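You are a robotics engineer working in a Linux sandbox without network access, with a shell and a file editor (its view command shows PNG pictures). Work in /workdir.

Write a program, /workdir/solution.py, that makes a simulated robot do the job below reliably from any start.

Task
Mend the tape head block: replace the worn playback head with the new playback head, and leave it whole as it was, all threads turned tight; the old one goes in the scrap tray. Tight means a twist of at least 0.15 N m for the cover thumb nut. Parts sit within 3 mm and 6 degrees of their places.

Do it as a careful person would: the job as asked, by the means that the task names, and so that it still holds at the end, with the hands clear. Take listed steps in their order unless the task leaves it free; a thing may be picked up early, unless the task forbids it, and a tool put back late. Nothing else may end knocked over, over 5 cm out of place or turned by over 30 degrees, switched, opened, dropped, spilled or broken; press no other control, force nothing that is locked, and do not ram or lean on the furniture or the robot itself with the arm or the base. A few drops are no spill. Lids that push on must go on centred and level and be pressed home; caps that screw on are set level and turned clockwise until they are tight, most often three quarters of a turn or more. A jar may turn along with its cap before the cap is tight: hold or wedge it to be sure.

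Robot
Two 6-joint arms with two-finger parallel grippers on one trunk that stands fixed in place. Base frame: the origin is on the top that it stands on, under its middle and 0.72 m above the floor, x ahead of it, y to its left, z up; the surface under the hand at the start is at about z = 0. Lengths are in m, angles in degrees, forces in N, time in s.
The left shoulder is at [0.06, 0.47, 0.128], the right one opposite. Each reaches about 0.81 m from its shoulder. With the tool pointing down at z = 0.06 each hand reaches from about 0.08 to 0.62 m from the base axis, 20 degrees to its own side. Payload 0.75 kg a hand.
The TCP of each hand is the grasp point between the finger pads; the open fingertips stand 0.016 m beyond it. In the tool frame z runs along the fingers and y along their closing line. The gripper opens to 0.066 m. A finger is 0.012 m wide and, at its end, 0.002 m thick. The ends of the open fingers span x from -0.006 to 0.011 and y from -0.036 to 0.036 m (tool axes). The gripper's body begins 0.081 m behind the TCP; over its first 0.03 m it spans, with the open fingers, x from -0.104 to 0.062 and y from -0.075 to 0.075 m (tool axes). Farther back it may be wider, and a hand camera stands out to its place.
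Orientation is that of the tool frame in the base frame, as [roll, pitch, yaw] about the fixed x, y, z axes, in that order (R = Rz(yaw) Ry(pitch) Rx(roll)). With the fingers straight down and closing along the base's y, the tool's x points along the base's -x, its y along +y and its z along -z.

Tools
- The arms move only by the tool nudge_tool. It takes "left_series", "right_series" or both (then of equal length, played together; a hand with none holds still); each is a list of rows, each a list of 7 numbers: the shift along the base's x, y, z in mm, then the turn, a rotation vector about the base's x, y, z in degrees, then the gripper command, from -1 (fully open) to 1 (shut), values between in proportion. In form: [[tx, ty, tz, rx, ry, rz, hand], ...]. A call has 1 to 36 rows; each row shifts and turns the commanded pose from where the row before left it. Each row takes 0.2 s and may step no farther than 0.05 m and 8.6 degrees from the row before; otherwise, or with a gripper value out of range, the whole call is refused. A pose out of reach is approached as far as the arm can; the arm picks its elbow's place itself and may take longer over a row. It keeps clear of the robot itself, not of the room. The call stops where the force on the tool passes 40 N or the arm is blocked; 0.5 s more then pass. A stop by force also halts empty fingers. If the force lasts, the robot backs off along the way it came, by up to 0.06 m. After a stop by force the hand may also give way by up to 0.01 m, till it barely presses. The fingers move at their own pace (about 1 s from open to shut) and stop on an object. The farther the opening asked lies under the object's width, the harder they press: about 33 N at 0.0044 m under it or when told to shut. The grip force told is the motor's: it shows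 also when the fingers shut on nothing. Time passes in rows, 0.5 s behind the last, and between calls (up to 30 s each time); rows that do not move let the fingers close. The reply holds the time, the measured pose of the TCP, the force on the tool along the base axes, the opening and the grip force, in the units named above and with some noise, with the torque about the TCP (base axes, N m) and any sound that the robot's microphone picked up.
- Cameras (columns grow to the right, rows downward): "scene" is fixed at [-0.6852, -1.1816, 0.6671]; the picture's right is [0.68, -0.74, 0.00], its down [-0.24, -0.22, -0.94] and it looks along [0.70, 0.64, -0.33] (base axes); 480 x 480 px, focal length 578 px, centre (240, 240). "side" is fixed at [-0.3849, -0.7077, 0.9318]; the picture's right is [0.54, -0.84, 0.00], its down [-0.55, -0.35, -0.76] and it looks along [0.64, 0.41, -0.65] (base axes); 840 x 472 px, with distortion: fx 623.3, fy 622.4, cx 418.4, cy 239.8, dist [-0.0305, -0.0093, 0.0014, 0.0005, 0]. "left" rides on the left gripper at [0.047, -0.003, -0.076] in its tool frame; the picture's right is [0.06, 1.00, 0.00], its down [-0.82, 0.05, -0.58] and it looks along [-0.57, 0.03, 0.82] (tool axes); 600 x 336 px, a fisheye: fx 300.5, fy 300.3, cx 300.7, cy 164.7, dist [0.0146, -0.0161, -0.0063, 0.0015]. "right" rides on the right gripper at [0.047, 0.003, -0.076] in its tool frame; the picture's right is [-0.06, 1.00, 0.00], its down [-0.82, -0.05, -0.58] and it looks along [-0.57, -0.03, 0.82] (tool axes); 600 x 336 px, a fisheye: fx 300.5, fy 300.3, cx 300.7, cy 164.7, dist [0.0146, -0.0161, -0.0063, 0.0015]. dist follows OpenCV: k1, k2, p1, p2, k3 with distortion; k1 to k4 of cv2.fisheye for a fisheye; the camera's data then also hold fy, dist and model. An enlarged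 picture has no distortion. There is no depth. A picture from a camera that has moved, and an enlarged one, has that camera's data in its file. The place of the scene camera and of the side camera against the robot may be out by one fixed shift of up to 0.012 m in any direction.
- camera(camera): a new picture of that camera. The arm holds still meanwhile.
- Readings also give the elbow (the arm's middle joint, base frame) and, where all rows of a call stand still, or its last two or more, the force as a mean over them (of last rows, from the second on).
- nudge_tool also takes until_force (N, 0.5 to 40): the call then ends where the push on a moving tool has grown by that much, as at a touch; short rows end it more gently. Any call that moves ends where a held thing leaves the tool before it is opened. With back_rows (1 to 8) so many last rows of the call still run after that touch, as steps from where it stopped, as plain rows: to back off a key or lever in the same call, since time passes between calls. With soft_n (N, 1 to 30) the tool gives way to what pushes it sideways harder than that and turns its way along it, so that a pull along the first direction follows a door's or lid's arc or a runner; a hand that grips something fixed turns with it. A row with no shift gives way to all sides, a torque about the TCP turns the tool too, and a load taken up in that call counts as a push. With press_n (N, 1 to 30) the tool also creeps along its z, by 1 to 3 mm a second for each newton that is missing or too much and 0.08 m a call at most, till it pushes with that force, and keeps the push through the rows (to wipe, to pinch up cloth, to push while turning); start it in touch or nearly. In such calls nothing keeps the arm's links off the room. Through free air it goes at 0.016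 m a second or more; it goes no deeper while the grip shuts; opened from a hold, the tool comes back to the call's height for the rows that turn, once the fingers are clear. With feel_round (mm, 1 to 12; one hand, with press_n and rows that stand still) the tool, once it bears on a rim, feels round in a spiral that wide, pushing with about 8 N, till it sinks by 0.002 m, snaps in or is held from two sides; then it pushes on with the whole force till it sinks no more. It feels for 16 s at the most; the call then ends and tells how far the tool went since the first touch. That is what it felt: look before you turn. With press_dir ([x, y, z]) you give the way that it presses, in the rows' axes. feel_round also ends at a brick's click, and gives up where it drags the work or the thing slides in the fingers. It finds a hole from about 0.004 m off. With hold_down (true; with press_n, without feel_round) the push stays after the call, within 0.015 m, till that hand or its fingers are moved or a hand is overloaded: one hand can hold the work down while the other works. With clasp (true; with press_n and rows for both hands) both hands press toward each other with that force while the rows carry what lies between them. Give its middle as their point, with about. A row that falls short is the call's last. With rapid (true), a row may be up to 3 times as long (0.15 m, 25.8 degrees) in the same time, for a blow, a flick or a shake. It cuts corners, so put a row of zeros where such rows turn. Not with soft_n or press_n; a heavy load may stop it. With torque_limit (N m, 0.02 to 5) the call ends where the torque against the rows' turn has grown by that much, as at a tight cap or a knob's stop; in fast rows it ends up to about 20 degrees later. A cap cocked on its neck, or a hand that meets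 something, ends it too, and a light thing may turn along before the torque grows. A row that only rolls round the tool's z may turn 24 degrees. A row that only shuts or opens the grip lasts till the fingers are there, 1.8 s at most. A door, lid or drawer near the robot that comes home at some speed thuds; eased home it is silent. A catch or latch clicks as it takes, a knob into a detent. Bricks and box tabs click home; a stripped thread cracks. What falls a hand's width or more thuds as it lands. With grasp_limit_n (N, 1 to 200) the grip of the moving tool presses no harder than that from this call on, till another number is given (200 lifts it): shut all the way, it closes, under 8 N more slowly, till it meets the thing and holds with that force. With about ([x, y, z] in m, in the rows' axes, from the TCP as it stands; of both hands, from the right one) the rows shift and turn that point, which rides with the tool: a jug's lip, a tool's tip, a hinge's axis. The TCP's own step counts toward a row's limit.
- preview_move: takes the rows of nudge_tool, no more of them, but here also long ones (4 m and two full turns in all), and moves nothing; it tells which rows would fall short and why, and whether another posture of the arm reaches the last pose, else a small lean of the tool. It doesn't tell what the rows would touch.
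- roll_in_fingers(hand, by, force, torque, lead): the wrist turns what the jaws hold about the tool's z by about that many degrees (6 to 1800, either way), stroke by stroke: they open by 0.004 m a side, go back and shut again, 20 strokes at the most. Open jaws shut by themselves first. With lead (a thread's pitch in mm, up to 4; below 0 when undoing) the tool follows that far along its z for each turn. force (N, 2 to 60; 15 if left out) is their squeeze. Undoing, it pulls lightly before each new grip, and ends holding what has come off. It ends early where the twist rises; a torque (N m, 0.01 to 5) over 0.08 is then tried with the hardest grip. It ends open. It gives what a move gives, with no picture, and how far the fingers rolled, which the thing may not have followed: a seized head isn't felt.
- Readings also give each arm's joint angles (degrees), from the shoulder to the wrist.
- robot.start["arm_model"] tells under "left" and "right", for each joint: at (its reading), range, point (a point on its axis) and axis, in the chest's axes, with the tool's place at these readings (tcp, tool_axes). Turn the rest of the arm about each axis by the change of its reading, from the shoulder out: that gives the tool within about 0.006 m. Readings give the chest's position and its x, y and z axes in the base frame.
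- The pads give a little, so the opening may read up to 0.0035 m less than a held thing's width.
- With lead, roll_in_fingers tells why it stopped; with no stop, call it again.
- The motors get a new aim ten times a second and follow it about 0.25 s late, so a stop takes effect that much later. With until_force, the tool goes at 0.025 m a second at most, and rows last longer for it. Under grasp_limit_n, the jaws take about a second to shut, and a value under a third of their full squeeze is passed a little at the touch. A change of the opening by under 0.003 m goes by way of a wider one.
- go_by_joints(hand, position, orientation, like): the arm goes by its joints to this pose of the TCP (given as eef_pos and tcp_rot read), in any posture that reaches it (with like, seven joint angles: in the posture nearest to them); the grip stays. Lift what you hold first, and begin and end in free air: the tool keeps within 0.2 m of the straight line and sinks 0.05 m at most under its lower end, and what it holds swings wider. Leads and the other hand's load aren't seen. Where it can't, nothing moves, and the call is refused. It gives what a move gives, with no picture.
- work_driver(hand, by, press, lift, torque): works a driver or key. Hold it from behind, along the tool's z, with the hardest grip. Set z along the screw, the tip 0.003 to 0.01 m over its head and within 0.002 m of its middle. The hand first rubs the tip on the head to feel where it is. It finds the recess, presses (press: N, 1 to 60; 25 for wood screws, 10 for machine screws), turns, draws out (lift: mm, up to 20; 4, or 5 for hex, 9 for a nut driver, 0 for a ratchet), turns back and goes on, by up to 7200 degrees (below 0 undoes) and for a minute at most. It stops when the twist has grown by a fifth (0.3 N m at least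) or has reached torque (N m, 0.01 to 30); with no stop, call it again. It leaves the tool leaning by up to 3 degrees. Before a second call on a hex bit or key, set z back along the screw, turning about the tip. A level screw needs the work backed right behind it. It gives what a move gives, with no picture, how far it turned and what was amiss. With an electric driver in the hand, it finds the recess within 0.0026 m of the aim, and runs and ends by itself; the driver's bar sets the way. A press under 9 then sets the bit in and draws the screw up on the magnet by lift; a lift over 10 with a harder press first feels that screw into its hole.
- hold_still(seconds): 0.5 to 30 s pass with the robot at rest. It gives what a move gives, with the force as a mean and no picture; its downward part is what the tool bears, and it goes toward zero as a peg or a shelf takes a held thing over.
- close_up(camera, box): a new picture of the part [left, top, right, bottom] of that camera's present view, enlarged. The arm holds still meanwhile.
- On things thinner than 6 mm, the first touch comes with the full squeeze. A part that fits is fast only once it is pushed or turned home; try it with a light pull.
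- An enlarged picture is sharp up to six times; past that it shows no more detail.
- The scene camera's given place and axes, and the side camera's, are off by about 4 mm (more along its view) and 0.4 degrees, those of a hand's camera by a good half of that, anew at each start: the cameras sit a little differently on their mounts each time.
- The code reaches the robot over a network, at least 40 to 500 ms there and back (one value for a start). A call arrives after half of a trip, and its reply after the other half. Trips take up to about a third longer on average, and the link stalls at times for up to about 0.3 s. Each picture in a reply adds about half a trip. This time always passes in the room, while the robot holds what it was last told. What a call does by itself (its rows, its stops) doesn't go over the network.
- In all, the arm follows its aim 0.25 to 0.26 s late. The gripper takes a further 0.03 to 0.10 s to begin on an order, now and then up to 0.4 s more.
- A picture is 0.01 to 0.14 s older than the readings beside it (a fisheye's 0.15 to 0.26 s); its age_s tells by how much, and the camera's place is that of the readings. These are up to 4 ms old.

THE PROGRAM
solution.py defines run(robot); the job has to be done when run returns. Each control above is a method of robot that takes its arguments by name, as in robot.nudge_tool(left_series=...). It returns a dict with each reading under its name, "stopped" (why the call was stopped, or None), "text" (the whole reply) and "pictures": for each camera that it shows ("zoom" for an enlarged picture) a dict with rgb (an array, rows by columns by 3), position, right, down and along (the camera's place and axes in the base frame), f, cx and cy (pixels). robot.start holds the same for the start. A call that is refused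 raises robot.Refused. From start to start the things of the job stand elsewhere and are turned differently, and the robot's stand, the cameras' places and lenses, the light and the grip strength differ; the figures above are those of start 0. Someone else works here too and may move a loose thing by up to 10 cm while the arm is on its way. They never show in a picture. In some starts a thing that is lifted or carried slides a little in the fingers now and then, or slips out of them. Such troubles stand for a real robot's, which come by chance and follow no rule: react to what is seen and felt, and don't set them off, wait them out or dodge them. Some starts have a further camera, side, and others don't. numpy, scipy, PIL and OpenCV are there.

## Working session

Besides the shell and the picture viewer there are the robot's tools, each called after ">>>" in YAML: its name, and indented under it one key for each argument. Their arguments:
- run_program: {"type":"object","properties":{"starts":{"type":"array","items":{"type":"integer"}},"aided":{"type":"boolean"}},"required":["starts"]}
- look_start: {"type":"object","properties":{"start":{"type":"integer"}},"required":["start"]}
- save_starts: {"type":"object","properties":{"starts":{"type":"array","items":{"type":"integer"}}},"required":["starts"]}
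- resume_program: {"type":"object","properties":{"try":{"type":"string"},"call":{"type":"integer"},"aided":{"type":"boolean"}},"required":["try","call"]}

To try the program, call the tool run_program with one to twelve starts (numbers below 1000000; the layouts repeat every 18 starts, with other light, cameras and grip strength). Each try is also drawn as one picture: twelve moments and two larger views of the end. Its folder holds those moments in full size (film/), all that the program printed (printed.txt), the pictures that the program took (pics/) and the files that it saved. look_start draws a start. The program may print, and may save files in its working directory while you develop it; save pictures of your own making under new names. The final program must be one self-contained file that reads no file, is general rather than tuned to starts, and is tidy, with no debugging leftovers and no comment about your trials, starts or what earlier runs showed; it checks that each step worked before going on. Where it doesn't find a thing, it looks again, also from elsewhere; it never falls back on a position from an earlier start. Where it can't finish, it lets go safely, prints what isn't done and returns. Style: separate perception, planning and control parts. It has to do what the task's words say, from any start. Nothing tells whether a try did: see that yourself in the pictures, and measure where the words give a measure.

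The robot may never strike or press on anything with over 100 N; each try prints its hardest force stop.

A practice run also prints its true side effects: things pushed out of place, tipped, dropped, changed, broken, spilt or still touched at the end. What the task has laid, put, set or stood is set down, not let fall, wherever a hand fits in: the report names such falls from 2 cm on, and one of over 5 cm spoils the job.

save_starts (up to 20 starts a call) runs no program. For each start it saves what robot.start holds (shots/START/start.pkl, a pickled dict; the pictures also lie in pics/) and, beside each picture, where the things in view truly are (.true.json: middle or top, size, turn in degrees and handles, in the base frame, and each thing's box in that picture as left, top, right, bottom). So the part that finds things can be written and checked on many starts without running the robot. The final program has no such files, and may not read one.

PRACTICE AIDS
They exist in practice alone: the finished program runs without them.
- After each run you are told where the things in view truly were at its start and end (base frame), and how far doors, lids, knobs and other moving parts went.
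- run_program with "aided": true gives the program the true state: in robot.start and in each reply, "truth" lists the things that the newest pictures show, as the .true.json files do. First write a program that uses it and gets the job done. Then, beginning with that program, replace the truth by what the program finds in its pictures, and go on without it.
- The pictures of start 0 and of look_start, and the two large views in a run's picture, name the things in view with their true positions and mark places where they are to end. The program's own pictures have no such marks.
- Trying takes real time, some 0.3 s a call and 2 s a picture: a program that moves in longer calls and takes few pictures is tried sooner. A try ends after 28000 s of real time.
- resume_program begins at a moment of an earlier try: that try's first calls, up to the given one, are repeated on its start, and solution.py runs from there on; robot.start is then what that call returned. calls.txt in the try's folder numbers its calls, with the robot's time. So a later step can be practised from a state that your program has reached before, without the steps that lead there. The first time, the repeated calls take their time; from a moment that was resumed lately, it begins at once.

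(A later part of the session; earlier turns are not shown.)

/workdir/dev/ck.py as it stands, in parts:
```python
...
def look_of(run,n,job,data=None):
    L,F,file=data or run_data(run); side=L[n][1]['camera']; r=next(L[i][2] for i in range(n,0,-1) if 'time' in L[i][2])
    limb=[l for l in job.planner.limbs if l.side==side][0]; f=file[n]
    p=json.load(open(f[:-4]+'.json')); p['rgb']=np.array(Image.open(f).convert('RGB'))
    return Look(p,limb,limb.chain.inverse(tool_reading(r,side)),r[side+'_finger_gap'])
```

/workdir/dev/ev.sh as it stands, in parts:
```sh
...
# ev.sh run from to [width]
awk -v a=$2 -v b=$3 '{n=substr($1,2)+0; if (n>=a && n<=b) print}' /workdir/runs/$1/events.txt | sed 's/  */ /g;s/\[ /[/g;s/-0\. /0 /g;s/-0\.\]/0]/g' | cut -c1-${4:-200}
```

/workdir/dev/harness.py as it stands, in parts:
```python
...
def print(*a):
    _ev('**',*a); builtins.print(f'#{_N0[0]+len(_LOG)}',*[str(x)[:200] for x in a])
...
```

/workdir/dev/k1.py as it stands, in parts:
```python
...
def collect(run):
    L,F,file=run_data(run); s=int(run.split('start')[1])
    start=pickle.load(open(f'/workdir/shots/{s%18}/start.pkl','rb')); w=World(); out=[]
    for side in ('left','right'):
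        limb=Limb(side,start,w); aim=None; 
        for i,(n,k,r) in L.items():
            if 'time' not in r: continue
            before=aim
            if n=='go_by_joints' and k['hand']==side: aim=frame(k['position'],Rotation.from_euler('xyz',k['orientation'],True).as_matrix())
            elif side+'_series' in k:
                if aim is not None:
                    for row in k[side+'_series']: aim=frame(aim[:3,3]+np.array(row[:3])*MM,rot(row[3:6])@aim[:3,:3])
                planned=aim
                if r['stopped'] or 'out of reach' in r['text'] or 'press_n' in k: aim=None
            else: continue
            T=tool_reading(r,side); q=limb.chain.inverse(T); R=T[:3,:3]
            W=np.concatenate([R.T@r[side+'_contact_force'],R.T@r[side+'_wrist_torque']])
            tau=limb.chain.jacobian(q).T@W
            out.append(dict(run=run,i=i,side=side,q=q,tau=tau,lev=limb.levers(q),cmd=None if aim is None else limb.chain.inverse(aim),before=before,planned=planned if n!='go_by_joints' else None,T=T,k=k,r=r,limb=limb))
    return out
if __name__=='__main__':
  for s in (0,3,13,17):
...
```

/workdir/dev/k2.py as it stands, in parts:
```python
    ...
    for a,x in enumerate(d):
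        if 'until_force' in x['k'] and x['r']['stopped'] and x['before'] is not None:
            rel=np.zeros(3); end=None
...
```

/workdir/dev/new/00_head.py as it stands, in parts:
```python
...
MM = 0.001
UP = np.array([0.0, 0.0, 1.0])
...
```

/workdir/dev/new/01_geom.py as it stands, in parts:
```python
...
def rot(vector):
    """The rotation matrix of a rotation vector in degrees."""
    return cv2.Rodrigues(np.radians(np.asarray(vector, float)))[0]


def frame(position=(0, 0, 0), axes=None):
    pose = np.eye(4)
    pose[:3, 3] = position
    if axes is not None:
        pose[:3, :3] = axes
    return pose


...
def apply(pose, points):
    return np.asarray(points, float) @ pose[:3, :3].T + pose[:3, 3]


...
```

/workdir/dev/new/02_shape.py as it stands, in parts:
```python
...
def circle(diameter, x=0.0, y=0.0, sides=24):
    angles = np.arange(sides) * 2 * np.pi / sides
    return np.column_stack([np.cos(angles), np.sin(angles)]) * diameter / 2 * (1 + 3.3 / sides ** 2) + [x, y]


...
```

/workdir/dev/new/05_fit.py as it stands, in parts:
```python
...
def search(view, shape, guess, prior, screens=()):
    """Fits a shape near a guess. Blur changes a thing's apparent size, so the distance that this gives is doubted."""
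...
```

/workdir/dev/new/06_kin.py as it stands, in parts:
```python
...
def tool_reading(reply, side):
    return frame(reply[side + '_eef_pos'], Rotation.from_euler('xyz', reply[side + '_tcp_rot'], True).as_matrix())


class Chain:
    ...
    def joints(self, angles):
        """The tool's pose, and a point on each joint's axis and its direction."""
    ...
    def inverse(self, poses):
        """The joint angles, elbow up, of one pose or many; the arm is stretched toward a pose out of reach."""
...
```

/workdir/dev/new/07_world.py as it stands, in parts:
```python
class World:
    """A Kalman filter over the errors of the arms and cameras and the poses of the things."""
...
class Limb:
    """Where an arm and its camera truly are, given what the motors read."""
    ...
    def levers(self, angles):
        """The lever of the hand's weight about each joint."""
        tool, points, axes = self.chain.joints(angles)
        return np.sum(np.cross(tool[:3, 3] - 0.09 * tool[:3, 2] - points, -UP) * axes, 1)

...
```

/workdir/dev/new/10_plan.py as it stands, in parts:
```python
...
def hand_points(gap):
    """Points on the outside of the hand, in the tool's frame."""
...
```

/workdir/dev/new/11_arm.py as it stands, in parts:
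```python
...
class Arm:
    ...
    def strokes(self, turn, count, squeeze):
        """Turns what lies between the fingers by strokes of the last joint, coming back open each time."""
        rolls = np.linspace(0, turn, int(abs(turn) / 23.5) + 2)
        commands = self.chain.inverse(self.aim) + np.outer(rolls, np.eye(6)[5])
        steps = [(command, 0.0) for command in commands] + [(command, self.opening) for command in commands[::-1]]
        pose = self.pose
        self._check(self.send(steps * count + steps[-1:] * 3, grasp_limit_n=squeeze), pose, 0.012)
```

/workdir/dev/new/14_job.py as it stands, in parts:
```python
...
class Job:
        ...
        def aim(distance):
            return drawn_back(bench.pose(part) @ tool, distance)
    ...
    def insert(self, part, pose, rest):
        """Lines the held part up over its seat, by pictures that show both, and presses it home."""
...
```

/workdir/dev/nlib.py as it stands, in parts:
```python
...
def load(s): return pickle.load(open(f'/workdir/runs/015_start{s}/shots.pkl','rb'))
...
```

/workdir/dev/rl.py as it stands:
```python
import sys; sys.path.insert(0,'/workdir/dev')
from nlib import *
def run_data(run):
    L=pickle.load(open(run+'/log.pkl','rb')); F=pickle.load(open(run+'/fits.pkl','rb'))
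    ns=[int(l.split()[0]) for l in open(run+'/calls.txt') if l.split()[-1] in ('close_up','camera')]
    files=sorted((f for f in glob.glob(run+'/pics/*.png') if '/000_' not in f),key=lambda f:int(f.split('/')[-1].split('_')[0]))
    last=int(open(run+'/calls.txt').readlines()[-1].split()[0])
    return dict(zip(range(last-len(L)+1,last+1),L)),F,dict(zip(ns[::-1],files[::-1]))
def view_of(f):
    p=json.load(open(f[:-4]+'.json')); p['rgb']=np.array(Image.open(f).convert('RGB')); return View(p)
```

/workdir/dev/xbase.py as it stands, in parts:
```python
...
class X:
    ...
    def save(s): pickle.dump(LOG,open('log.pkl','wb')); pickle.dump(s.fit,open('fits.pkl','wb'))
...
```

>>> run_program:
  starts: [3,1]
  aided: true

```text
start 3: the program ran to its end; ended at 41 s after 526 calls; force stops 0; side effects: none; picture: runs/021_start3/film.png
truly, at the start (base frame, m): head block plate middle [0.281, -0.115, 0.037], turned -98.0 degrees; tape guide middle [0.252, -0.03, 0.032], turned -98.0 degrees; tape guide middle [0.229, -0.189, 0.032], turned -98.0 degrees; hum shield middle [0.274, -0.163, 0.037], turned -98.0 degrees; head cover middle [0.281, -0.115, 0.067], turned -98.0 degrees; erase head middle [0.288, -0.068, 0.035], turned -98.0 degrees; record head middle [0.281, -0.115, 0.035], turned -98.0 degrees; playback head middle [0.318, -0.365, 0.011], turned 42.0 degrees; cover thumb nut middle [0.294, -0.028, 0.069], turned -98.0 degrees; cover thumb nut middle [0.268, -0.203, 0.069], turned -98.0 degrees; worn playback head middle [0.274, -0.163, 0.035], turned -98.0 degrees; scrap top [0.256, 0.117, 0.004], turned -80.0 degrees; scrap tray middle [0.256, 0.117, 0.011], turned -80.0 degrees; spare head board middle [0.328, -0.297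, 0.009], turned -99.0 degrees; head block leaflet middle [0.562, -0.413, 0.133], turned -93.0 degrees
truly, at the end (base frame, m): head block plate middle [0.281, -0.115, 0.037], turned -98.0 degrees; tape guide middle [0.252, -0.03, 0.032], turned -98.0 degrees; tape guide middle [0.229, -0.189, 0.032], turned -98.0 degrees; hum shield middle [0.274, -0.163, 0.037], turned -98.0 degrees; head cover middle [0.281, -0.115, 0.067], turned -98.0 degrees; erase head middle [0.288, -0.068, 0.035], turned -98.0 degrees; record head middle [0.281, -0.115, 0.035], turned -98.0 degrees; playback head middle [0.318, -0.365, 0.011], turned 42.0 degrees; cover thumb nut middle [0.294, -0.028, 0.069], turned -98.0 degrees; cover thumb nut middle [0.268, -0.203, 0.069], turned -98.0 degrees; worn playback head middle [0.274, -0.163, 0.035], turned -98.0 degrees; scrap top [0.256, 0.117, 0.004], turned -80.0 degrees; spare head board middle [0.328, -0.297, 0.009], turned -99.0 degrees; head block leaflet middle [0.562, -0.413, 0.133], turned -93.0 degrees

start 1: the program ran to its end; ended at 71 s after 526 calls; force stops 0; side effects: none; picture: runs/021_start1/film.png
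truly, at the start (base frame, m): head block plate middle [0.346, 0.04, 0.037], turned 72.0 degrees; tape guide middle [0.36, -0.049, 0.032], turned 72.0 degrees; tape guide middle [0.41, 0.103, 0.032], turned 72.0 degrees; hum shield middle [0.361, 0.085, 0.037], turned 72.0 degrees; head cover middle [0.346, 0.04, 0.067], turned 72.0 degrees; erase head middle [0.331, -0.006, 0.035], turned 72.0 degrees; record head middle [0.346, 0.04, 0.035], turned 72.0 degrees; playback head middle [0.455, 0.161, 0.016], turned 143.0 degrees; cover thumb nut middle [0.318, -0.044, 0.069], turned 72.0 degrees; cover thumb nut middle [0.374, 0.123, 0.069], turned 72.0 degrees; scrap top [0.128, 0.177, 0.004], turned 31.0 degrees; spare head board middle [0.396, 0.325, 0.009], turned 36.0 degrees; scrap tray middle [0.128, 0.177, 0.011], turned 31.0 degrees
truly, at the end (base frame, m): head block plate middle [0.346, 0.04, 0.037], turned 72.0 degrees; tape guide middle [0.36, -0.049, 0.032], turned 72.0 degrees; tape guide middle [0.41, 0.103, 0.032], turned 72.0 degrees; hum shield middle [0.361, 0.085, 0.037], turned 72.0 degrees; head cover middle [0.346, 0.04, 0.067], turned 72.0 degrees; erase head middle [0.331, -0.006, 0.035], turned 72.0 degrees; record head middle [0.346, 0.04, 0.035], turned 72.0 degrees; playback head middle [0.455, 0.161, 0.016], turned 143.0 degrees; cover thumb nut middle [0.318, -0.044, 0.069], turned 72.0 degrees; cover thumb nut middle [0.374, 0.123, 0.069], turned 72.0 degrees; scrap top [0.128, 0.177, 0.004], turned 31.0 degrees; spare head board middle [0.396, 0.325, 0.009], turned 36.0 degrees; scrap tray middle [0.128, 0.177, 0.011], turned 31.0 degrees
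```

```bash
cd /workdir && python - <<'P'
import sys; sys.path.insert(0,'/workdir/dev')
from rl import *
import re, collections
D=sum((pickle.load(open(f'runs/021_start{s}/preview.pkl','rb')) for s in (3,1)),[])
C=collections.Counter(re.sub(r'[-\d.]+','#',d[3])[:260] for d in D)
for k,v in C.most_common(8): print(v,k.replace('\n',' / '))
start=pickle.load(open('shots/3/start.pkl','rb')); w=World(); LB={s:Limb(s,start,w) for s in ('left','right')}
print(LB['left'].chain.limits.T, LB['left'].chain.crook, LB['left'].chain.upper, LB['left'].chain.fore, LB['left'].chain.hand)
rows=[]
for side,T,q,text in D:
    ch=LB[side].chain; bad='row 3' in text or 'rows' in text and '3' in re.search(r'rows[^(]*',text).group(0)
    P=apply(T,hand_points(0.066))
    rp=np.linalg.norm(P[:,:2],axis=1).min(); rs=np.linalg.norm((P-ch.shoulder)[:,:2],axis=1).min()
    rows.append((bad,rp,rs,*q,T[2,3],np.linalg.norm(T[:2,3])<0.27))
R=np.array(rows); b=R[:,0]>0; print(b.sum(),len(b))
pickle.dump(R,open('/tmp/R.pkl','wb'))
im=np.full((520,1500,3),255,np.uint8)
for r in R:
    c=(255,0,0) if r[0] else (0,160,0)
    if r[-1]: cv2.circle(im,(int(r[1]*2000)+10,int(500-r[9]*2000)),3,c,-1)
    else:
        cv2.circle(im,(int(r[2]*2000)+510,int(500-(r[5]-100)*6)),3,c,-1)
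        cv2.circle(im,(int(r[7]*3)+1060,int(500-(r[5]-100)*6)),3,c,-1)
for x in (10,510): 
    for k in range(0,25,2): cv2.putText(im,str(k),(x+k*20-4,515),0,0.35,(0,0,0))
for k in range(100,185,10): cv2.putText(im,str(k),(1010,500-(k-100)*6),0,0.35,(0,0,0))
for k in range(0,140,20): cv2.putText(im,str(k),(1060+k*3,515),0,0.35,(0,0,0))
Image.fromarray(im).save('/tmp/a.png')
P
```

```text
869 every row is in reach
53 right hand would fall short: row # (row #: the arm would meet the robot's body; short by # m and # degrees; no clear posture reaches the last pose from here)
43 left hand would fall short: row # (row #: the arm would meet the robot's body; short by # m and # degrees; no clear posture reaches the last pose from here)
40 right hand would fall short: row # (row #: the arm would meet the robot's body; short by # m and # degrees; no clear posture reaches the last pose from here; it does with the tool turned by [#, #, #] degrees about the base axes)
30 left hand would fall short: row # (row #: the arm would meet the robot's body; short by # m and # degrees; no clear posture reaches the last pose from here; it does with the tool turned by [#, #, #] degrees about the base axes)
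3 right hand would fall short: row # (row #: the arm would meet the robot's body; short by # m and # degrees; another posture of the arm reaches the last pose)
1 left hand would fall short: row #, # (row #: the arm would meet the robot's body; short by # m and # degrees; no clear posture reaches the last pose from here; it does with the tool turned by [#, #, #] degrees about the base axes)
1 left hand would fall short: row # (row #: the arm would meet the robot's body; short by # m and # degrees; another posture of the arm reaches the last pose)
[[-175. -104.    2. -175. -105. -175.]
 [ 175.   70.  178.  175.  126.  175.]] 11.222083611367339 0.3058148786439273 0.30007712341996345 0.1997177508385271
170 1040
```

View /tmp/a.png

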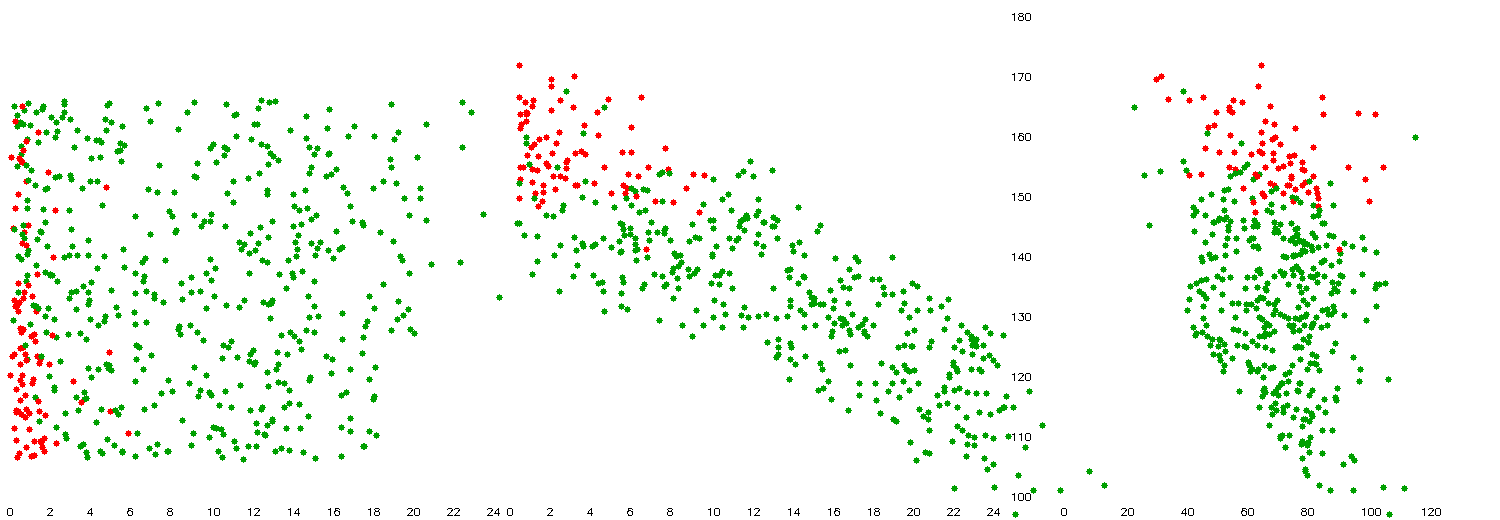

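```bash
cd /workdir && grep -h "plan new head" runs/020_start13/events.txt | cut -c1-170; python - <<'P'
import sys; sys.path.insert(0,'/workdir/dev')
from rl import *
import re
D=sum((pickle.load(open(f'runs/021_start{s}/preview.pkl','rb')) for s in (3,1)),[])
start=pickle.load(open('shots/3/start.pkl','rb')); w=World(); LB={s:Limb(s,start,w) for s in ('left','right')}
def seg(P,a,b):
    t=np.clip((P-a)@(b-a)/((b-a)@(b-a)),0,1); return np.linalg.norm(P-a-t[:,None]*(b-a),axis=1).min()
rows=[]
for side,T,q,text in D:
    ch=LB[side].chain; bad='fall short' in text
    sh=float(re.search(r'short by ([\d.]+) m',text).group(1)) if bad else 0
    _,pts,_=ch.joints(q); S,E,W=pts[1],pts[2],pts[4]
    ax=apply(T,np.outer(np.linspace(-0.2,0,21),UP)); P=apply(T,hand_points(0.066))
    fore=E+np.outer(np.linspace(0,1,12),W-E)
    rows.append((bad,np.linalg.norm(T[:2,3])<0.27,seg(P,S*[1,1,0],S),seg(P,S,E),seg(ax,S*[1,1,0],S),seg(ax,S,E),np.linalg.norm(P[:,:2],axis=1).min(),np.linalg.norm(np.vstack([ax,fore])[:,:2],axis=1).min(),sh,*q,T[2,3],np.linalg.norm(T[:2,3])))
R=np.array(rows); pickle.dump(R,open('/tmp/R.pkl','wb'))
im=np.full((520,1560,3),255,np.uint8)
for r in R:
    c=(255,0,0) if r[0] else (0,160,0)
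    for k,(a,b) in enumerate(((2,3),(4,5),(6,7))):
        if (k==2)==bool(r[1]) and r[a]<0.25: cv2.circle(im,(int(r[a]*2000)+30+k*510,int(500-r[b]*2000)),3,c,-1)
for x in (30,540,1050): 
    for k in range(0,25,2): cv2.putText(im,str(k),(x+k*20-4,515),0,0.35,(0,0,0)); cv2.putText(im,str(k),(x-22,503-k*20),0,0.35,(0,0,0))
Image.fromarray(im).save('/tmp/a.png')
np.set_printoptions(precision=3)
print(R[(R[:,0]>0)&(R[:,1]>0)&(R[:,6]>0.03)])
print(R[(R[:,0]>0)&(R[:,1]==0)&(R[:,2]>0.07)])
P
```

```text
#214 t595  plan new head right final [ 140.5 -183.8   19. ] yaw-127 up1.00 grip z [ 0.  0. -1.] q [ 74.  -1. 127.   0.  54. 111.] cpu0.1
#223 t613  plan new head right final [ 140.5 -183.5   19. ] yaw-127 up1.00 grip z [-0. -0. -1.] q [ 74.  -1. 127.   0.  55. 111.] cpu0.0
[[   1.       1.       0.51     0.222    0.596    0.299    0.048    0.073    0.16   106.144   53.762   19.601  -17.392   95.581 -124.389    0.156    0.133]
 [   1.       1.       0.522    0.243    0.584    0.3      0.05     0.015    0.045  -99.135   56.972   32.551    0.      90.477   -2.779    0.044    0.112]
 [   1.       1.       0.509    0.249    0.581    0.3      0.059    0.111    0.163  110.845   55.175   44.165  -32.875   78.026  -91.408    0.033    0.13 ]
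 [   1.       1.       0.484    0.249    0.537    0.3      0.032    0.069    0.106 -105.463   43.821   66.403   48.607   53.139  -82.266    0.059    0.149]
 [   1.       1.       0.493    0.246    0.569    0.3      0.05     0.105    0.18  -114.72    53.452   47.406   49.713   87.226   78.134    0.074    0.105]
 [   1.       1.       0.275    0.225    0.329    0.273    0.036    0.053    0.019   90.172    7.49   125.467   45.149   21.83   113.513    0.049    0.053]]
[[   1.       0.       0.097    0.097    0.175    0.175    0.548    0.441    0.026  116.083  -18.667  154.036  -13.867   43.295  -92.862    0.021    0.645]
 [   1.       0.       0.074    0.072    0.116    0.116    0.445    0.463    0.004   -5.069  -45.653  151.053    0.      74.6     32.97     0.101    0.511]
 [   1.       0.       0.097    0.097    0.156    0.162    0.563    0.411    0.027   98.622  -23.591  147.984   11.689   65.105   44.151    0.063    0.614]
 [   1.       0.       0.088    0.088    0.134    0.15     0.558    0.425    0.017  -96.048  -20.764  151.861    4.195   61.108   14.55     0.038    0.607]
 [   1.       0.       0.079    0.08     0.155    0.155    0.53     0.416    0.031  -66.484  -22.735  155.131   29.192   58.563 -123.567    0.045    0.594]
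 [   1.       0.       0.092    0.092    0.166    0.166    0.311    0.415    0.027   37.835  -21.346  154.221    0.      47.125  -73.012    0.025    0.415]
 [   1.       0.       0.078    0.078    0.141    0.141    0.546    0.392    0.032   72.616  -27.052  158.644    0.      48.408   26.862    0.023    0.613]
 [   1.       0.       0.087    0.087    0.15     0.152    0.554    0.367    0.014  -91.737  -31.983  149.655   -3.659   64.499  -55.627    0.075    0.621]
 [   1.       0.       0.076    0.075    0.137    0.137    0.519    0.36     0.022  -52.194  -38.688  150.511    0.      68.177  -78.782    0.088    0.596]
 [   1.       0.       0.073    0.075    0.125    0.136    0.546    0.456    0.044  103.752  -14.752  149.796  -24.139   77.881  -27.439    0.065    0.594]]
```

View /tmp/a.png

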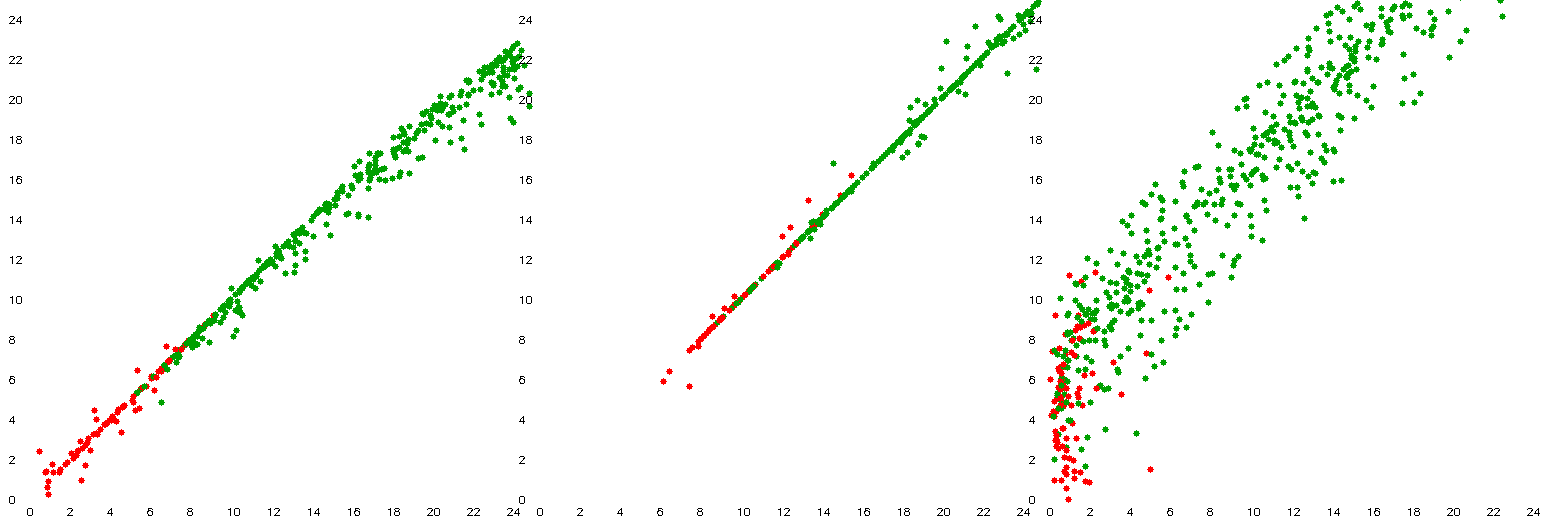

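```bash
cd /workdir && for s in 0 17 13 3; do echo "== $s"; grep -h -E "heard|seating|lowered" runs/020_start$s/events.txt | sed 's/  */ /g' | cut -c1-130 | awk '/snap/||/new head/||/seating/||/pop/||/click/||/thud/'; done; python - <<'P'
import sys; sys.path.insert(0,'/workdir/dev')
from rl import *
for s in (0,17,13):
    L,F,file=run_data(f'runs/020_start{s}'); last=None
    for i,(n,k,r) in L.items():
        for t in r.get('truth') or []:
            if t['name']=='playback head':
                v={a:b for a,b in t.items() if a not in('box','name')}
                if v!=last and i>215: print(s,i,str(v)[:150])
                last=v
R=pickle.load(open('/tmp/R.pkl','rb'))
m=R[:,1]==0
for lo in np.arange(0.03,0.12,0.01):
    k=m&(R[:,2]>=lo)&(R[:,2]<lo+0.01); print(round(lo,2),[(int(R[k&c,0].sum()),int((k&c).sum())) for c in (R[:,11]<148,R[:,11]>=148)])
P
```

```text
== 0
#82 t256 seating first nut 0.54/52[-0. -0.5 -0.3][ 0.1 -0. -0. ] [-0. -0. 7. -0. -0.2 0. ]
#131 t404 seating second nut 0.55/53[-0. -1. -1.1][-0. -0.1 -0.1] [ 0.2 -0. 6.9 -0.1 -0.1 -0. ]
#193 t496 ! ['heard: pop'] None
#237 t562 ! ['heard: snap'] None
#244 t574 seating new head 0.74/64[-0.4 -0.6 -0.9][ 0. -0.1 0.1] [ 0.1 -0.1 0.8 -0.3 0.1 0.2]
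#277 t625 seating hum shield 0.74/61[-1.1 -0.9 -2.5][0.2 0.1 0.1] [ 0.1 -0.3 -0.5 -0.4 0.1 -0.1]
#300 t658 seating cover 0.69/301[-0.1 0.1 -0.9][0.6 0.2 0.2] [ 0.1 0.4 0.3 -0.1 -0.2 0.2]
#380 t836 seating first nut 0.80/42[ 0.4 -1. -1.2][0.2 0.1 0. ] [-0.2 -0.2 0.4 0.1 -0. 0. ]
#409 t883 seating second nut 0.56/53[ 0.3 -1. -1.3][ 0.2 0.1 -0. ] [-0.2 -0.2 6.8 0.1 -0.1 -0. ]
#445 t1003 seating second nut 0.88/44[ 0.1 0.4 -0.4][ 0. 0. -0.] [ 0.1 -0.1 0.6 0.2 -0.1 -0. ]
== 17
#82 t242 seating first nut 0.67/53[-0.5 -0.1 -0.9][ 0.1 -0.1 -0. ] [ 0. -0. 5.9 -0.1 -0. -0. ]
#156 t427 seating second nut 0.69/54[-0.8 0.1 -1.1][-0. -0.2 0. ] [-0.1 -0.1 6.3 -0. -0.1 -0. ]
#227 t543 ! ['heard: pop'] None
#263 t605 ! ['heard: snap'] stopped in row 3 (left hand): it sank and bears again, or is held from two sides; the commanded pose i
#426 t919 seating first nut 0.82/54[ 0.3 -0.1 0. ][ 0.1 0.3 -0. ] [-0.1 -0.3 0.4 0.1 -0.1 -0. ]
#487 t1065 seating second nut 0.65/43[ 1. -0.6 -1.4][0.1 0. 0. ] [ 0.4 -0.3 -0.2 0.2 0.2 -0. ]
== 13
#82 t276 seating first nut 0.62/54[ 0.1 -0.5 -0.5][ 0. -0. -0.] [ 0.2 -0.2 6. -0.1 -0.1 -0. ]
#129 t433 seating second nut 0.68/53[ 0.4 -1.6 -2.9][ 0.1 0. -0. ] [ 0.1 -0.2 6.3 0.1 -0.2 0. ]
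#189 t545 ! ['heard: pop'] None
#235 t631 ! ['heard: snap'] stopped in row 6 (right hand): the force on the tool changed by as much as was asked; the commanded po
#242 t646 seating new head 0.80/58[-0. -0.1 -0.2][-0.1 -0.1 -0.2] [ 0.2 -0. 0.1 -0.3 0.1 0.1]
#267 t695 seating hum shield 0.64/96[-1. 0.5 -2.4][-0. 0.1 -0.3] [-0.1 -0.2 -0.7 0. -0.2 -0.8]
#295 t745 seating cover 0.77/268[-0.2 -0.2 -0.7][0.2 0.1 0.2] [ 0.1 0.4 0.1 0.2 -0.3 0.1]
#325 t797 seating first nut 0.73/52[ 1.2 -1.6 -4. ][ 0.1 -0. 0. ] [ 0. -0.1 6.1 0.1 -0.1 0. ]
#363 t925 seating first nut 0.92/44[-0.1 0.6 -1.3][-0. -0. -0.] [-0.2 -0.2 0.3 0.1 -0.2 -0. ]
#392 t977 seating second nut 0.64/54[ 1. -0.7 -2.1][ 0.1 0.1 -0. ] [-0. 0. 6.3 0.1 0. -0. ]
#429 t1103 seating second nut 0.91/44[-0.3 0.6 -1.3][-0. -0.1 0. ] [-0.1 -0. 0.1 0. -0.2 0. ]
== 3
#86 t255 seating first nut 0.62/53[-0.2 -0.3 -1.6][-0. -0.1 -0. ] [-0.1 0.3 6.4 -0.2 -0.2 0. ]
#143 t404 seating second nut 0.70/54[-0.3 -0.2 -0.9][ 0. -0.1 0. ] [ 0.1 0.3 6.3 -0.2 -0. 0. ]
#205 t492 ! ['heard: pop'] None
#292 t640 ! ['heard: snap'] stopped in row 3 (right hand): it sank and bears again, or is held from two sides; the commanded pose 
#303 t660 seating new head 0.76/70[-0.2 0. -0.6][-0.2 -0.1 -0.1] [ 0.1 0.1 0.1 0.2 -0.1 -0.1]
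0 228 {'centre': [0.319, -0.067, 0.037], 'size': [0.022, 0.022, 0.032], 'yaw': 35.0, 'tilt': 0, 'foot_top_z': [0.021, 0.053]}
0 230 {'centre': [0.133, -0.153, 0.055], 'size': [0.022, 0.022, 0.032], 'yaw': -96.0, 'tilt': 1, 'foot_top_z': [0.039, 0.071]}
0 232 {'centre': [0.133, -0.152, 0.043], 'size': [0.022, 0.022, 0.032], 'yaw': -96.0, 'tilt': 1, 'foot_top_z': [0.027, 0.059]}
0 234 {'centre': [0.133, -0.152, 0.043], 'size': [0.022, 0.022, 0.032], 'yaw': -96.0, 'tilt': 1, 'foot_top_z': [0.026, 0.059]}
0 235 {'centre': [0.133, -0.153, 0.039], 'size': [0.022, 0.022, 0.032], 'yaw': -96.0, 'tilt': 1, 'foot_top_z': [0.023, 0.055]}
0 236 {'centre': [0.133, -0.152, 0.04], 'size': [0.022, 0.022, 0.032], 'yaw': -96.0, 'tilt': 1, 'foot_top_z': [0.024, 0.057]}
0 237 {'centre': [0.133, -0.153, 0.036], 'size': [0.022, 0.022, 0.032], 'yaw': -96.0, 'tilt': 1, 'foot_top_z': [0.02, 0.052]}
0 268 {'centre': [0.133, -0.153, 0.036], 'size': [0.022, 0.022, 0.032], 'yaw': -96.0, 'tilt': 0, 'foot_top_z': [0.02, 0.052]}
17 249 {'centre': [0.344, 0.34, 0.016], 'size': [0.022, 0.022, 0.032], 'yaw': -22.0, 'tilt': 0, 'foot_top_z': [0.0, 0.032]}
17 250 {'centre': [0.343, 0.341, 0.038], 'size': [0.022, 0.022, 0.032], 'yaw': -22.0, 'tilt': 0, 'foot_top_z': [0.022, 0.054]}
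17 252 {'centre': [0.347, -0.02, 0.065], 'size': [0.022, 0.022, 0.032], 'yaw': -26.0, 'tilt': 1, 'foot_top_z': [0.049, 0.081]}
17 254 {'centre': [0.347, -0.021, 0.048], 'size': [0.022, 0.022, 0.032], 'yaw': -26.0, 'tilt': 0, 'foot_top_z': [0.032, 0.064]}
17 256 {'centre': [0.346, -0.021, 0.045], 'size': [0.022, 0.022, 0.032], 'yaw': -26.0, 'tilt': 0, 'foot_top_z': [0.029, 0.061]}
17 258 {'centre': [0.346, -0.021, 0.044], 'size': [0.022, 0.022, 0.032], 'yaw': -26.0, 'tilt': 0, 'foot_top_z': [0.028, 0.06]}
17 259 {'centre': [0.347, -0.021, 0.042], 'size': [0.022, 0.022, 0.032], 'yaw': -26.0, 'tilt': 0, 'foot_top_z': [0.026, 0.058]}
17 260 {'centre': [0.347, -0.021, 0.039], 'size': [0.022, 0.022, 0.032], 'yaw': -26.0, 'tilt': 0, 'foot_top_z': [0.023, 0.055]}
17 261 {'centre': [0.345, -0.019, 0.045], 'size': [0.022, 0.022, 0.032], 'yaw': -26.0, 'tilt': 1, 'foot_top_z': [0.029, 0.061]}
17 262 {'centre': [0.345, -0.021, 0.042], 'size': [0.022, 0.022, 0.032], 'yaw': -26.0, 'tilt': 0, 'foot_top_z': [0.026, 0.058]}
17 263 {'centre': [0.346, -0.021, 0.035], 'size': [0.022, 0.022, 0.032], 'yaw': -26.0, 'tilt': 2, 'foot_top_z': [0.019, 0.052]}
17 265 {'centre': [0.346, -0.021, 0.035], 'size': [0.022, 0.022, 0.032], 'yaw': -26.0, 'tilt': 1, 'foot_top_z': [0.019, 0.052]}
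17 268 {'centre': [0.346, -0.021, 0.035], 'size': [0.022, 0.022, 0.032], 'yaw': -27.0, 'tilt': 1, 'foot_top_z': [0.019, 0.052]}
17 300 {'centre': [0.346, -0.021, 0.035], 'size': [0.022, 0.022, 0.032], 'yaw': -27.0, 'tilt': 0, 'foot_top_z': [0.019, 0.051]}
17 302 {'centre': [0.347, -0.021, 0.035], 'size': [0.022, 0.022, 0.032], 'yaw': -27.0, 'tilt': 1, 'foot_top_z': [0.019, 0.052]}
17 313 {'centre': [0.347, -0.02, 0.035], 'size': [0.022, 0.022, 0.032], 'yaw': -27.0, 'tilt': 2, 'foot_top_z': [0.019, 0.052]}
17 314 {'centre': [0.347, -0.021, 0.035], 'size': [0.022, 0.022, 0.032], 'yaw': -27.0, 'tilt': 1, 'foot_top_z': [0.019, 0.052]}
17 315 {'centre': [0.347, -0.021, 0.035], 'size': [0.022, 0.022, 0.032], 'yaw': -26.0, 'tilt': 1, 'foot_top_z': [0.019, 0.051]}
17 316 {'centre': [0.346, -0.021, 0.036], 'size': [0.022, 0.022, 0.032], 'yaw': -26.0, 'tilt': 3, 'foot_top_z': [0.019, 0.052]}
17 409 {'centre': [0.346, -0.021, 0.036], 'size': [0.022, 0.022, 0.032], 'yaw': -27.0, 'tilt': 3, 'foot_top_z': [0.019, 0.052]}
17 444 {'centre': [0.346, -0.021, 0.036], 'size': [0.022, 0.022, 0.032], 'yaw': -26.0, 'tilt': 3, 'foot_top_z': [0.019, 0.052]}
13 221 {'centre': [0.181, -0.392, 0.016], 'size': [0.022, 0.022, 0.032], 'yaw': -48.0, 'tilt': 0, 'foot_top_z': [0.0, 0.032]}
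13 222 {'centre': [0.181, -0.391, 0.04], 'size': [0.022, 0.022, 0.032], 'yaw': -47.0, 'tilt': 0, 'foot_top_z': [0.024, 0.057]}
13 224 {'centre': [0.145, -0.188, 0.057], 'size': [0.022, 0.022, 0.032], 'yaw': -127.0, 'tilt': 0, 'foot_top_z': [0.041, 0.074]}
13 225 {'centre': [0.146, -0.188, 0.058], 'size': [0.022, 0.022, 0.032], 'yaw': -127.0, 'tilt': 0, 'foot_top_z': [0.042, 0.074]}
13 226 {'centre': [0.146, -0.186, 0.046], 'size': [0.022, 0.022, 0.032], 'yaw': -127.0, 'tilt': 0, 'foot_top_z': [0.03, 0.062]}
13 229 {'centre': [0.147, -0.187, 0.046], 'size': [0.022, 0.022, 0.032], 'yaw': -127.0, 'tilt': 0, 'foot_top_z': [0.03, 0.062]}
13 230 {'centre': [0.147, -0.188, 0.045], 'size': [0.022, 0.022, 0.032], 'yaw': -127.0, 'tilt': 0, 'foot_top_z': [0.029, 0.061]}
13 231 {'centre': [0.146, -0.187, 0.045], 'size': [0.022, 0.022, 0.032], 'yaw': -127.0, 'tilt': 0, 'foot_top_z': [0.029, 0.061]}
13 233 {'centre': [0.146, -0.187, 0.041], 'size': [0.022, 0.022, 0.032], 'yaw': -127.0, 'tilt': 0, 'foot_top_z': [0.025, 0.057]}
13 235 {'centre': [0.146, -0.187, 0.035], 'size': [0.022, 0.022, 0.032], 'yaw': -127.0, 'tilt': 1, 'foot_top_z': [0.019, 0.051]}
13 236 {'centre': [0.146, -0.187, 0.035], 'size': [0.022, 0.022, 0.032], 'yaw': -127.0, 'tilt': 0, 'foot_top_z': [0.019, 0.051]}
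0.03 [(0, 0), (13, 13)]
0.04 [(0, 0), (13, 14)]
0.05 [(0, 1), (10, 13)]
0.06 [(1, 5), (10, 15)]
0.07 [(0, 7), (5, 12)]
0.08 [(0, 14), (2, 9)]
0.09 [(1, 16), (2, 4)]
0.1 [(0, 21), (0, 4)]
0.11 [(0, 20), (0, 2)]
```

```bash
cd /workdir && cat > dev/tr.py <<'P'
# tr.py run name from to : true pose of a thing by call
import sys; sys.path.insert(0,'/workdir/dev')
from rl import *
L,F,file=run_data('/workdir/runs/'+sys.argv[1]); last=None
for i in range(int(sys.argv[3]),int(sys.argv[4])+1):
    if i not in L: continue
    v=[(np.round(np.array(t['centre'])*1000).astype(int).tolist(),t['yaw'],t['tilt']) for t in L[i][2].get('truth') or [] if t['name']==sys.argv[2]]
    if v and v!=last: print(i,*v,end='; ')
    last=v
print()
P
python dev/tr.py 020_start17 'hum shield' 286 322;python dev/tr.py 020_start0 'hum shield' 255 277; python dev/tr.py 020_start13 'hum shield' 250 267; python dev/vf.py runs/020_start17 /tmp/a.png 1.8 305@130,60,470,420 307@130,60,470,420
```

```text
286 ([230, -186, 42], -30.0, 0); 287 ([346, -21, 92], -27.0, 1); 289 ([347, -21, 78], -27.0, 0); 290 ([347, -20, 78], -27.0, 0); 291 ([347, -20, 77], -27.0, 0); 292 ([346, -21, 77], -27.0, 0); 293 ([345, -21, 74], -27.0, 0); 294 ([347, -20, 76], -27.0, 0); 295 ([346, -22, 76], -27.0, 0); 296 ([346, -21, 75], -27.0, 0); 297 ([346, -21, 74], -27.0, 0); 298 ([347, -21, 71], -26.0, 0); 299 ([346, -21, 71], -26.0, 0); 300 ([346, -20, 43], -26.0, 1); 301 ([347, -20, 49], -26.0, 1); 302 ([346, -18, 97], -26.0, 1); 303 ([345, -18, 97], -26.0, 1); 304 ([347, -20, 86], -27.0, 0); 306 ([345, -22, 74], -26.0, 0); 308 ([346, -19, 74], -26.0, 0); 309 ([345, -23, 73], -27.0, 0); 310 ([346, -20, 74], -26.0, 0); 311 ([346, -21, 74], -27.0, 0); 312 ([344, -23, 72], -27.0, 1); 313 ([344, -22, 71], -27.0, 0); 314 ([344, -23, 71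], -27.0, 1); 315 ([343, -24, 71], -26.0, 1); 316 ([346, -21, 44], -26.0, 2); 317 ([346, -22, 44], -26.0, 2); 318 ([346, -22, 43], -26.0, 2); 320 ([346, -22, 41], -26.0, 3); 321 ([346, -20, 37], -26.0, 0); 
255 ([366, -339, 20], -91.0, 0); 258 ([365, -338, 39], -91.0, 0); 260 ([134, -152, 82], -97.0, 0); 262 ([134, -153, 69], -97.0, 1); 264 ([133, -153, 71], -97.0, 1); 265 ([134, -152, 71], -97.0, 1); 266 ([134, -153, 71], -97.0, 1); 267 ([133, -153, 70], -97.0, 1); 268 ([133, -153, 37], -97.0, 0); 269 ([132, -152, 37], -97.0, 0); 271 ([132, -153, 37], -97.0, 0); 
250 ([271, -517, 20], 90.0, 0); 251 ([271, -517, 42], 90.0, 0); 253 ([146, -188, 86], -127.0, 0); 255 ([146, -187, 75], -127.0, 0); 257 ([146, -187, 74], -127.0, 0); 258 ([146, -187, 42], -127.0, 1); 259 ([146, -187, 42], -128.0, 1); 260 ([146, -187, 37], -128.0, 1); 261 ([146, -187, 37], -128.0, 0); 
305 [(0, 406, np.float64(0.8)), (1, 3185, np.float64(0.79))]
307 [(0, 406, np.float64(0.81)), (1, 3185, np.float64(0.78))]
```

View /tmp/a.png

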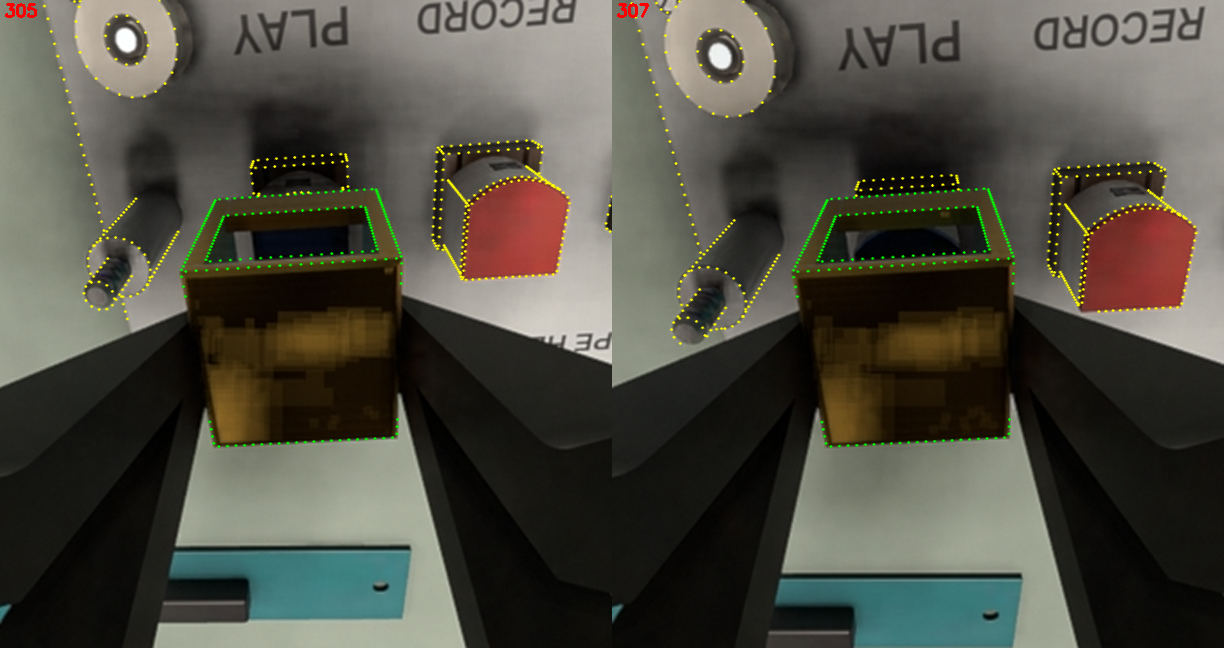

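```bash
cd /workdir && cat > dev/k3.py <<'P'
import sys; sys.path.insert(0,'/workdir/dev')
from rl import *
def moves(run):
    L,F,file=run_data(run); s=int(run.split('start')[1])
    start=pickle.load(open(f'/workdir/shots/{s%18}/start.pkl','rb')); w=World(); out=[]
    for side in ('left','right'):
        limb=Limb(side,start,w); aim=None; q0=None
        for i,(n,k,r) in L.items():
            if 'time' not in r: continue
            q=limb.chain.inverse(tool_reading(r,side)); aims=[]
            if n=='go_by_joints' and k['hand']==side: aim=frame(k['position'],Rotation.from_euler('xyz',k['orientation'],True).as_matrix())
            elif side+'_series' in k and aim is not None:
                aims=[aim]
                for row in k[side+'_series']: aim=frame(aim[:3,3]+np.array(row[:3])*MM,rot(row[3:6])@aim[:3,:3]); aims.append(aim)
                if r['stopped'] or 'out of reach' in r['text'] or 'press_n' in k: aim=None; aims=[]
            if len(aims)>2 and 'grasp_limit_n' not in k and 'until_force' not in k:
                C=limb.chain.inverse(np.array(aims)); out.append(dict(side=side,i=i,q0=q0,q=q,C=C,lev=limb.levers(q),gap=r[side+'_finger_gap'],t=r['time']))
            q0=q
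    return out
if __name__=='__main__':
    runs=sys.argv[1:]; im=np.full((330*len(runs),1680,3),255,np.uint8)
    for a,run in enumerate(runs):
        for m in moves('runs/'+run):
            if m['side']!='right': continue
            for b,j in enumerate((0,1,2,4)):
                d=m['q'][j]-m['q0'][j]; e=m['C'][-2][j]-m['q'][j]; small=len(m['C'])<=5
                way=np.sign(m['C'][-2][j]-m['C'][-1][j])
                if abs(m['C'][-2][j]-m['C'][-1][j])<0.03 or abs(d)<0.06: continue
                x=m['lev'][j]/0.6 if j in(1,2) else (m['q'][j]/130)
                c=((255,0,0) if small else (255,170,0)) if way>0 else ((0,0,255) if small else (0,200,200))
                cv2.circle(im,(int(b*420+20+x*380),int(a*330+(110 if j in(1,2) else 165)-e*(60 if j in(1,2) else 200))),2,c,-1)
        for b,j in enumerate((0,1,2,4)):
            for v in ((-3,-2,-1,0,1) if j in(1,2) else (-0.5,0,0.5)):
                y=int(a*330+(110 if j in(1,2) else 165)-v*(60 if j in(1,2) else 200)); cv2.line(im,(b*420+20,y),(b*420+400,y),(200,200,200)); cv2.putText(im,str(v),(b*420,y),0,0.35,(0,0,0))
    Image.fromarray(im).save('/tmp/a.png')
P
python dev/k3.py 020_start0 020_start13 020_start17
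```

```text
(no output)
```

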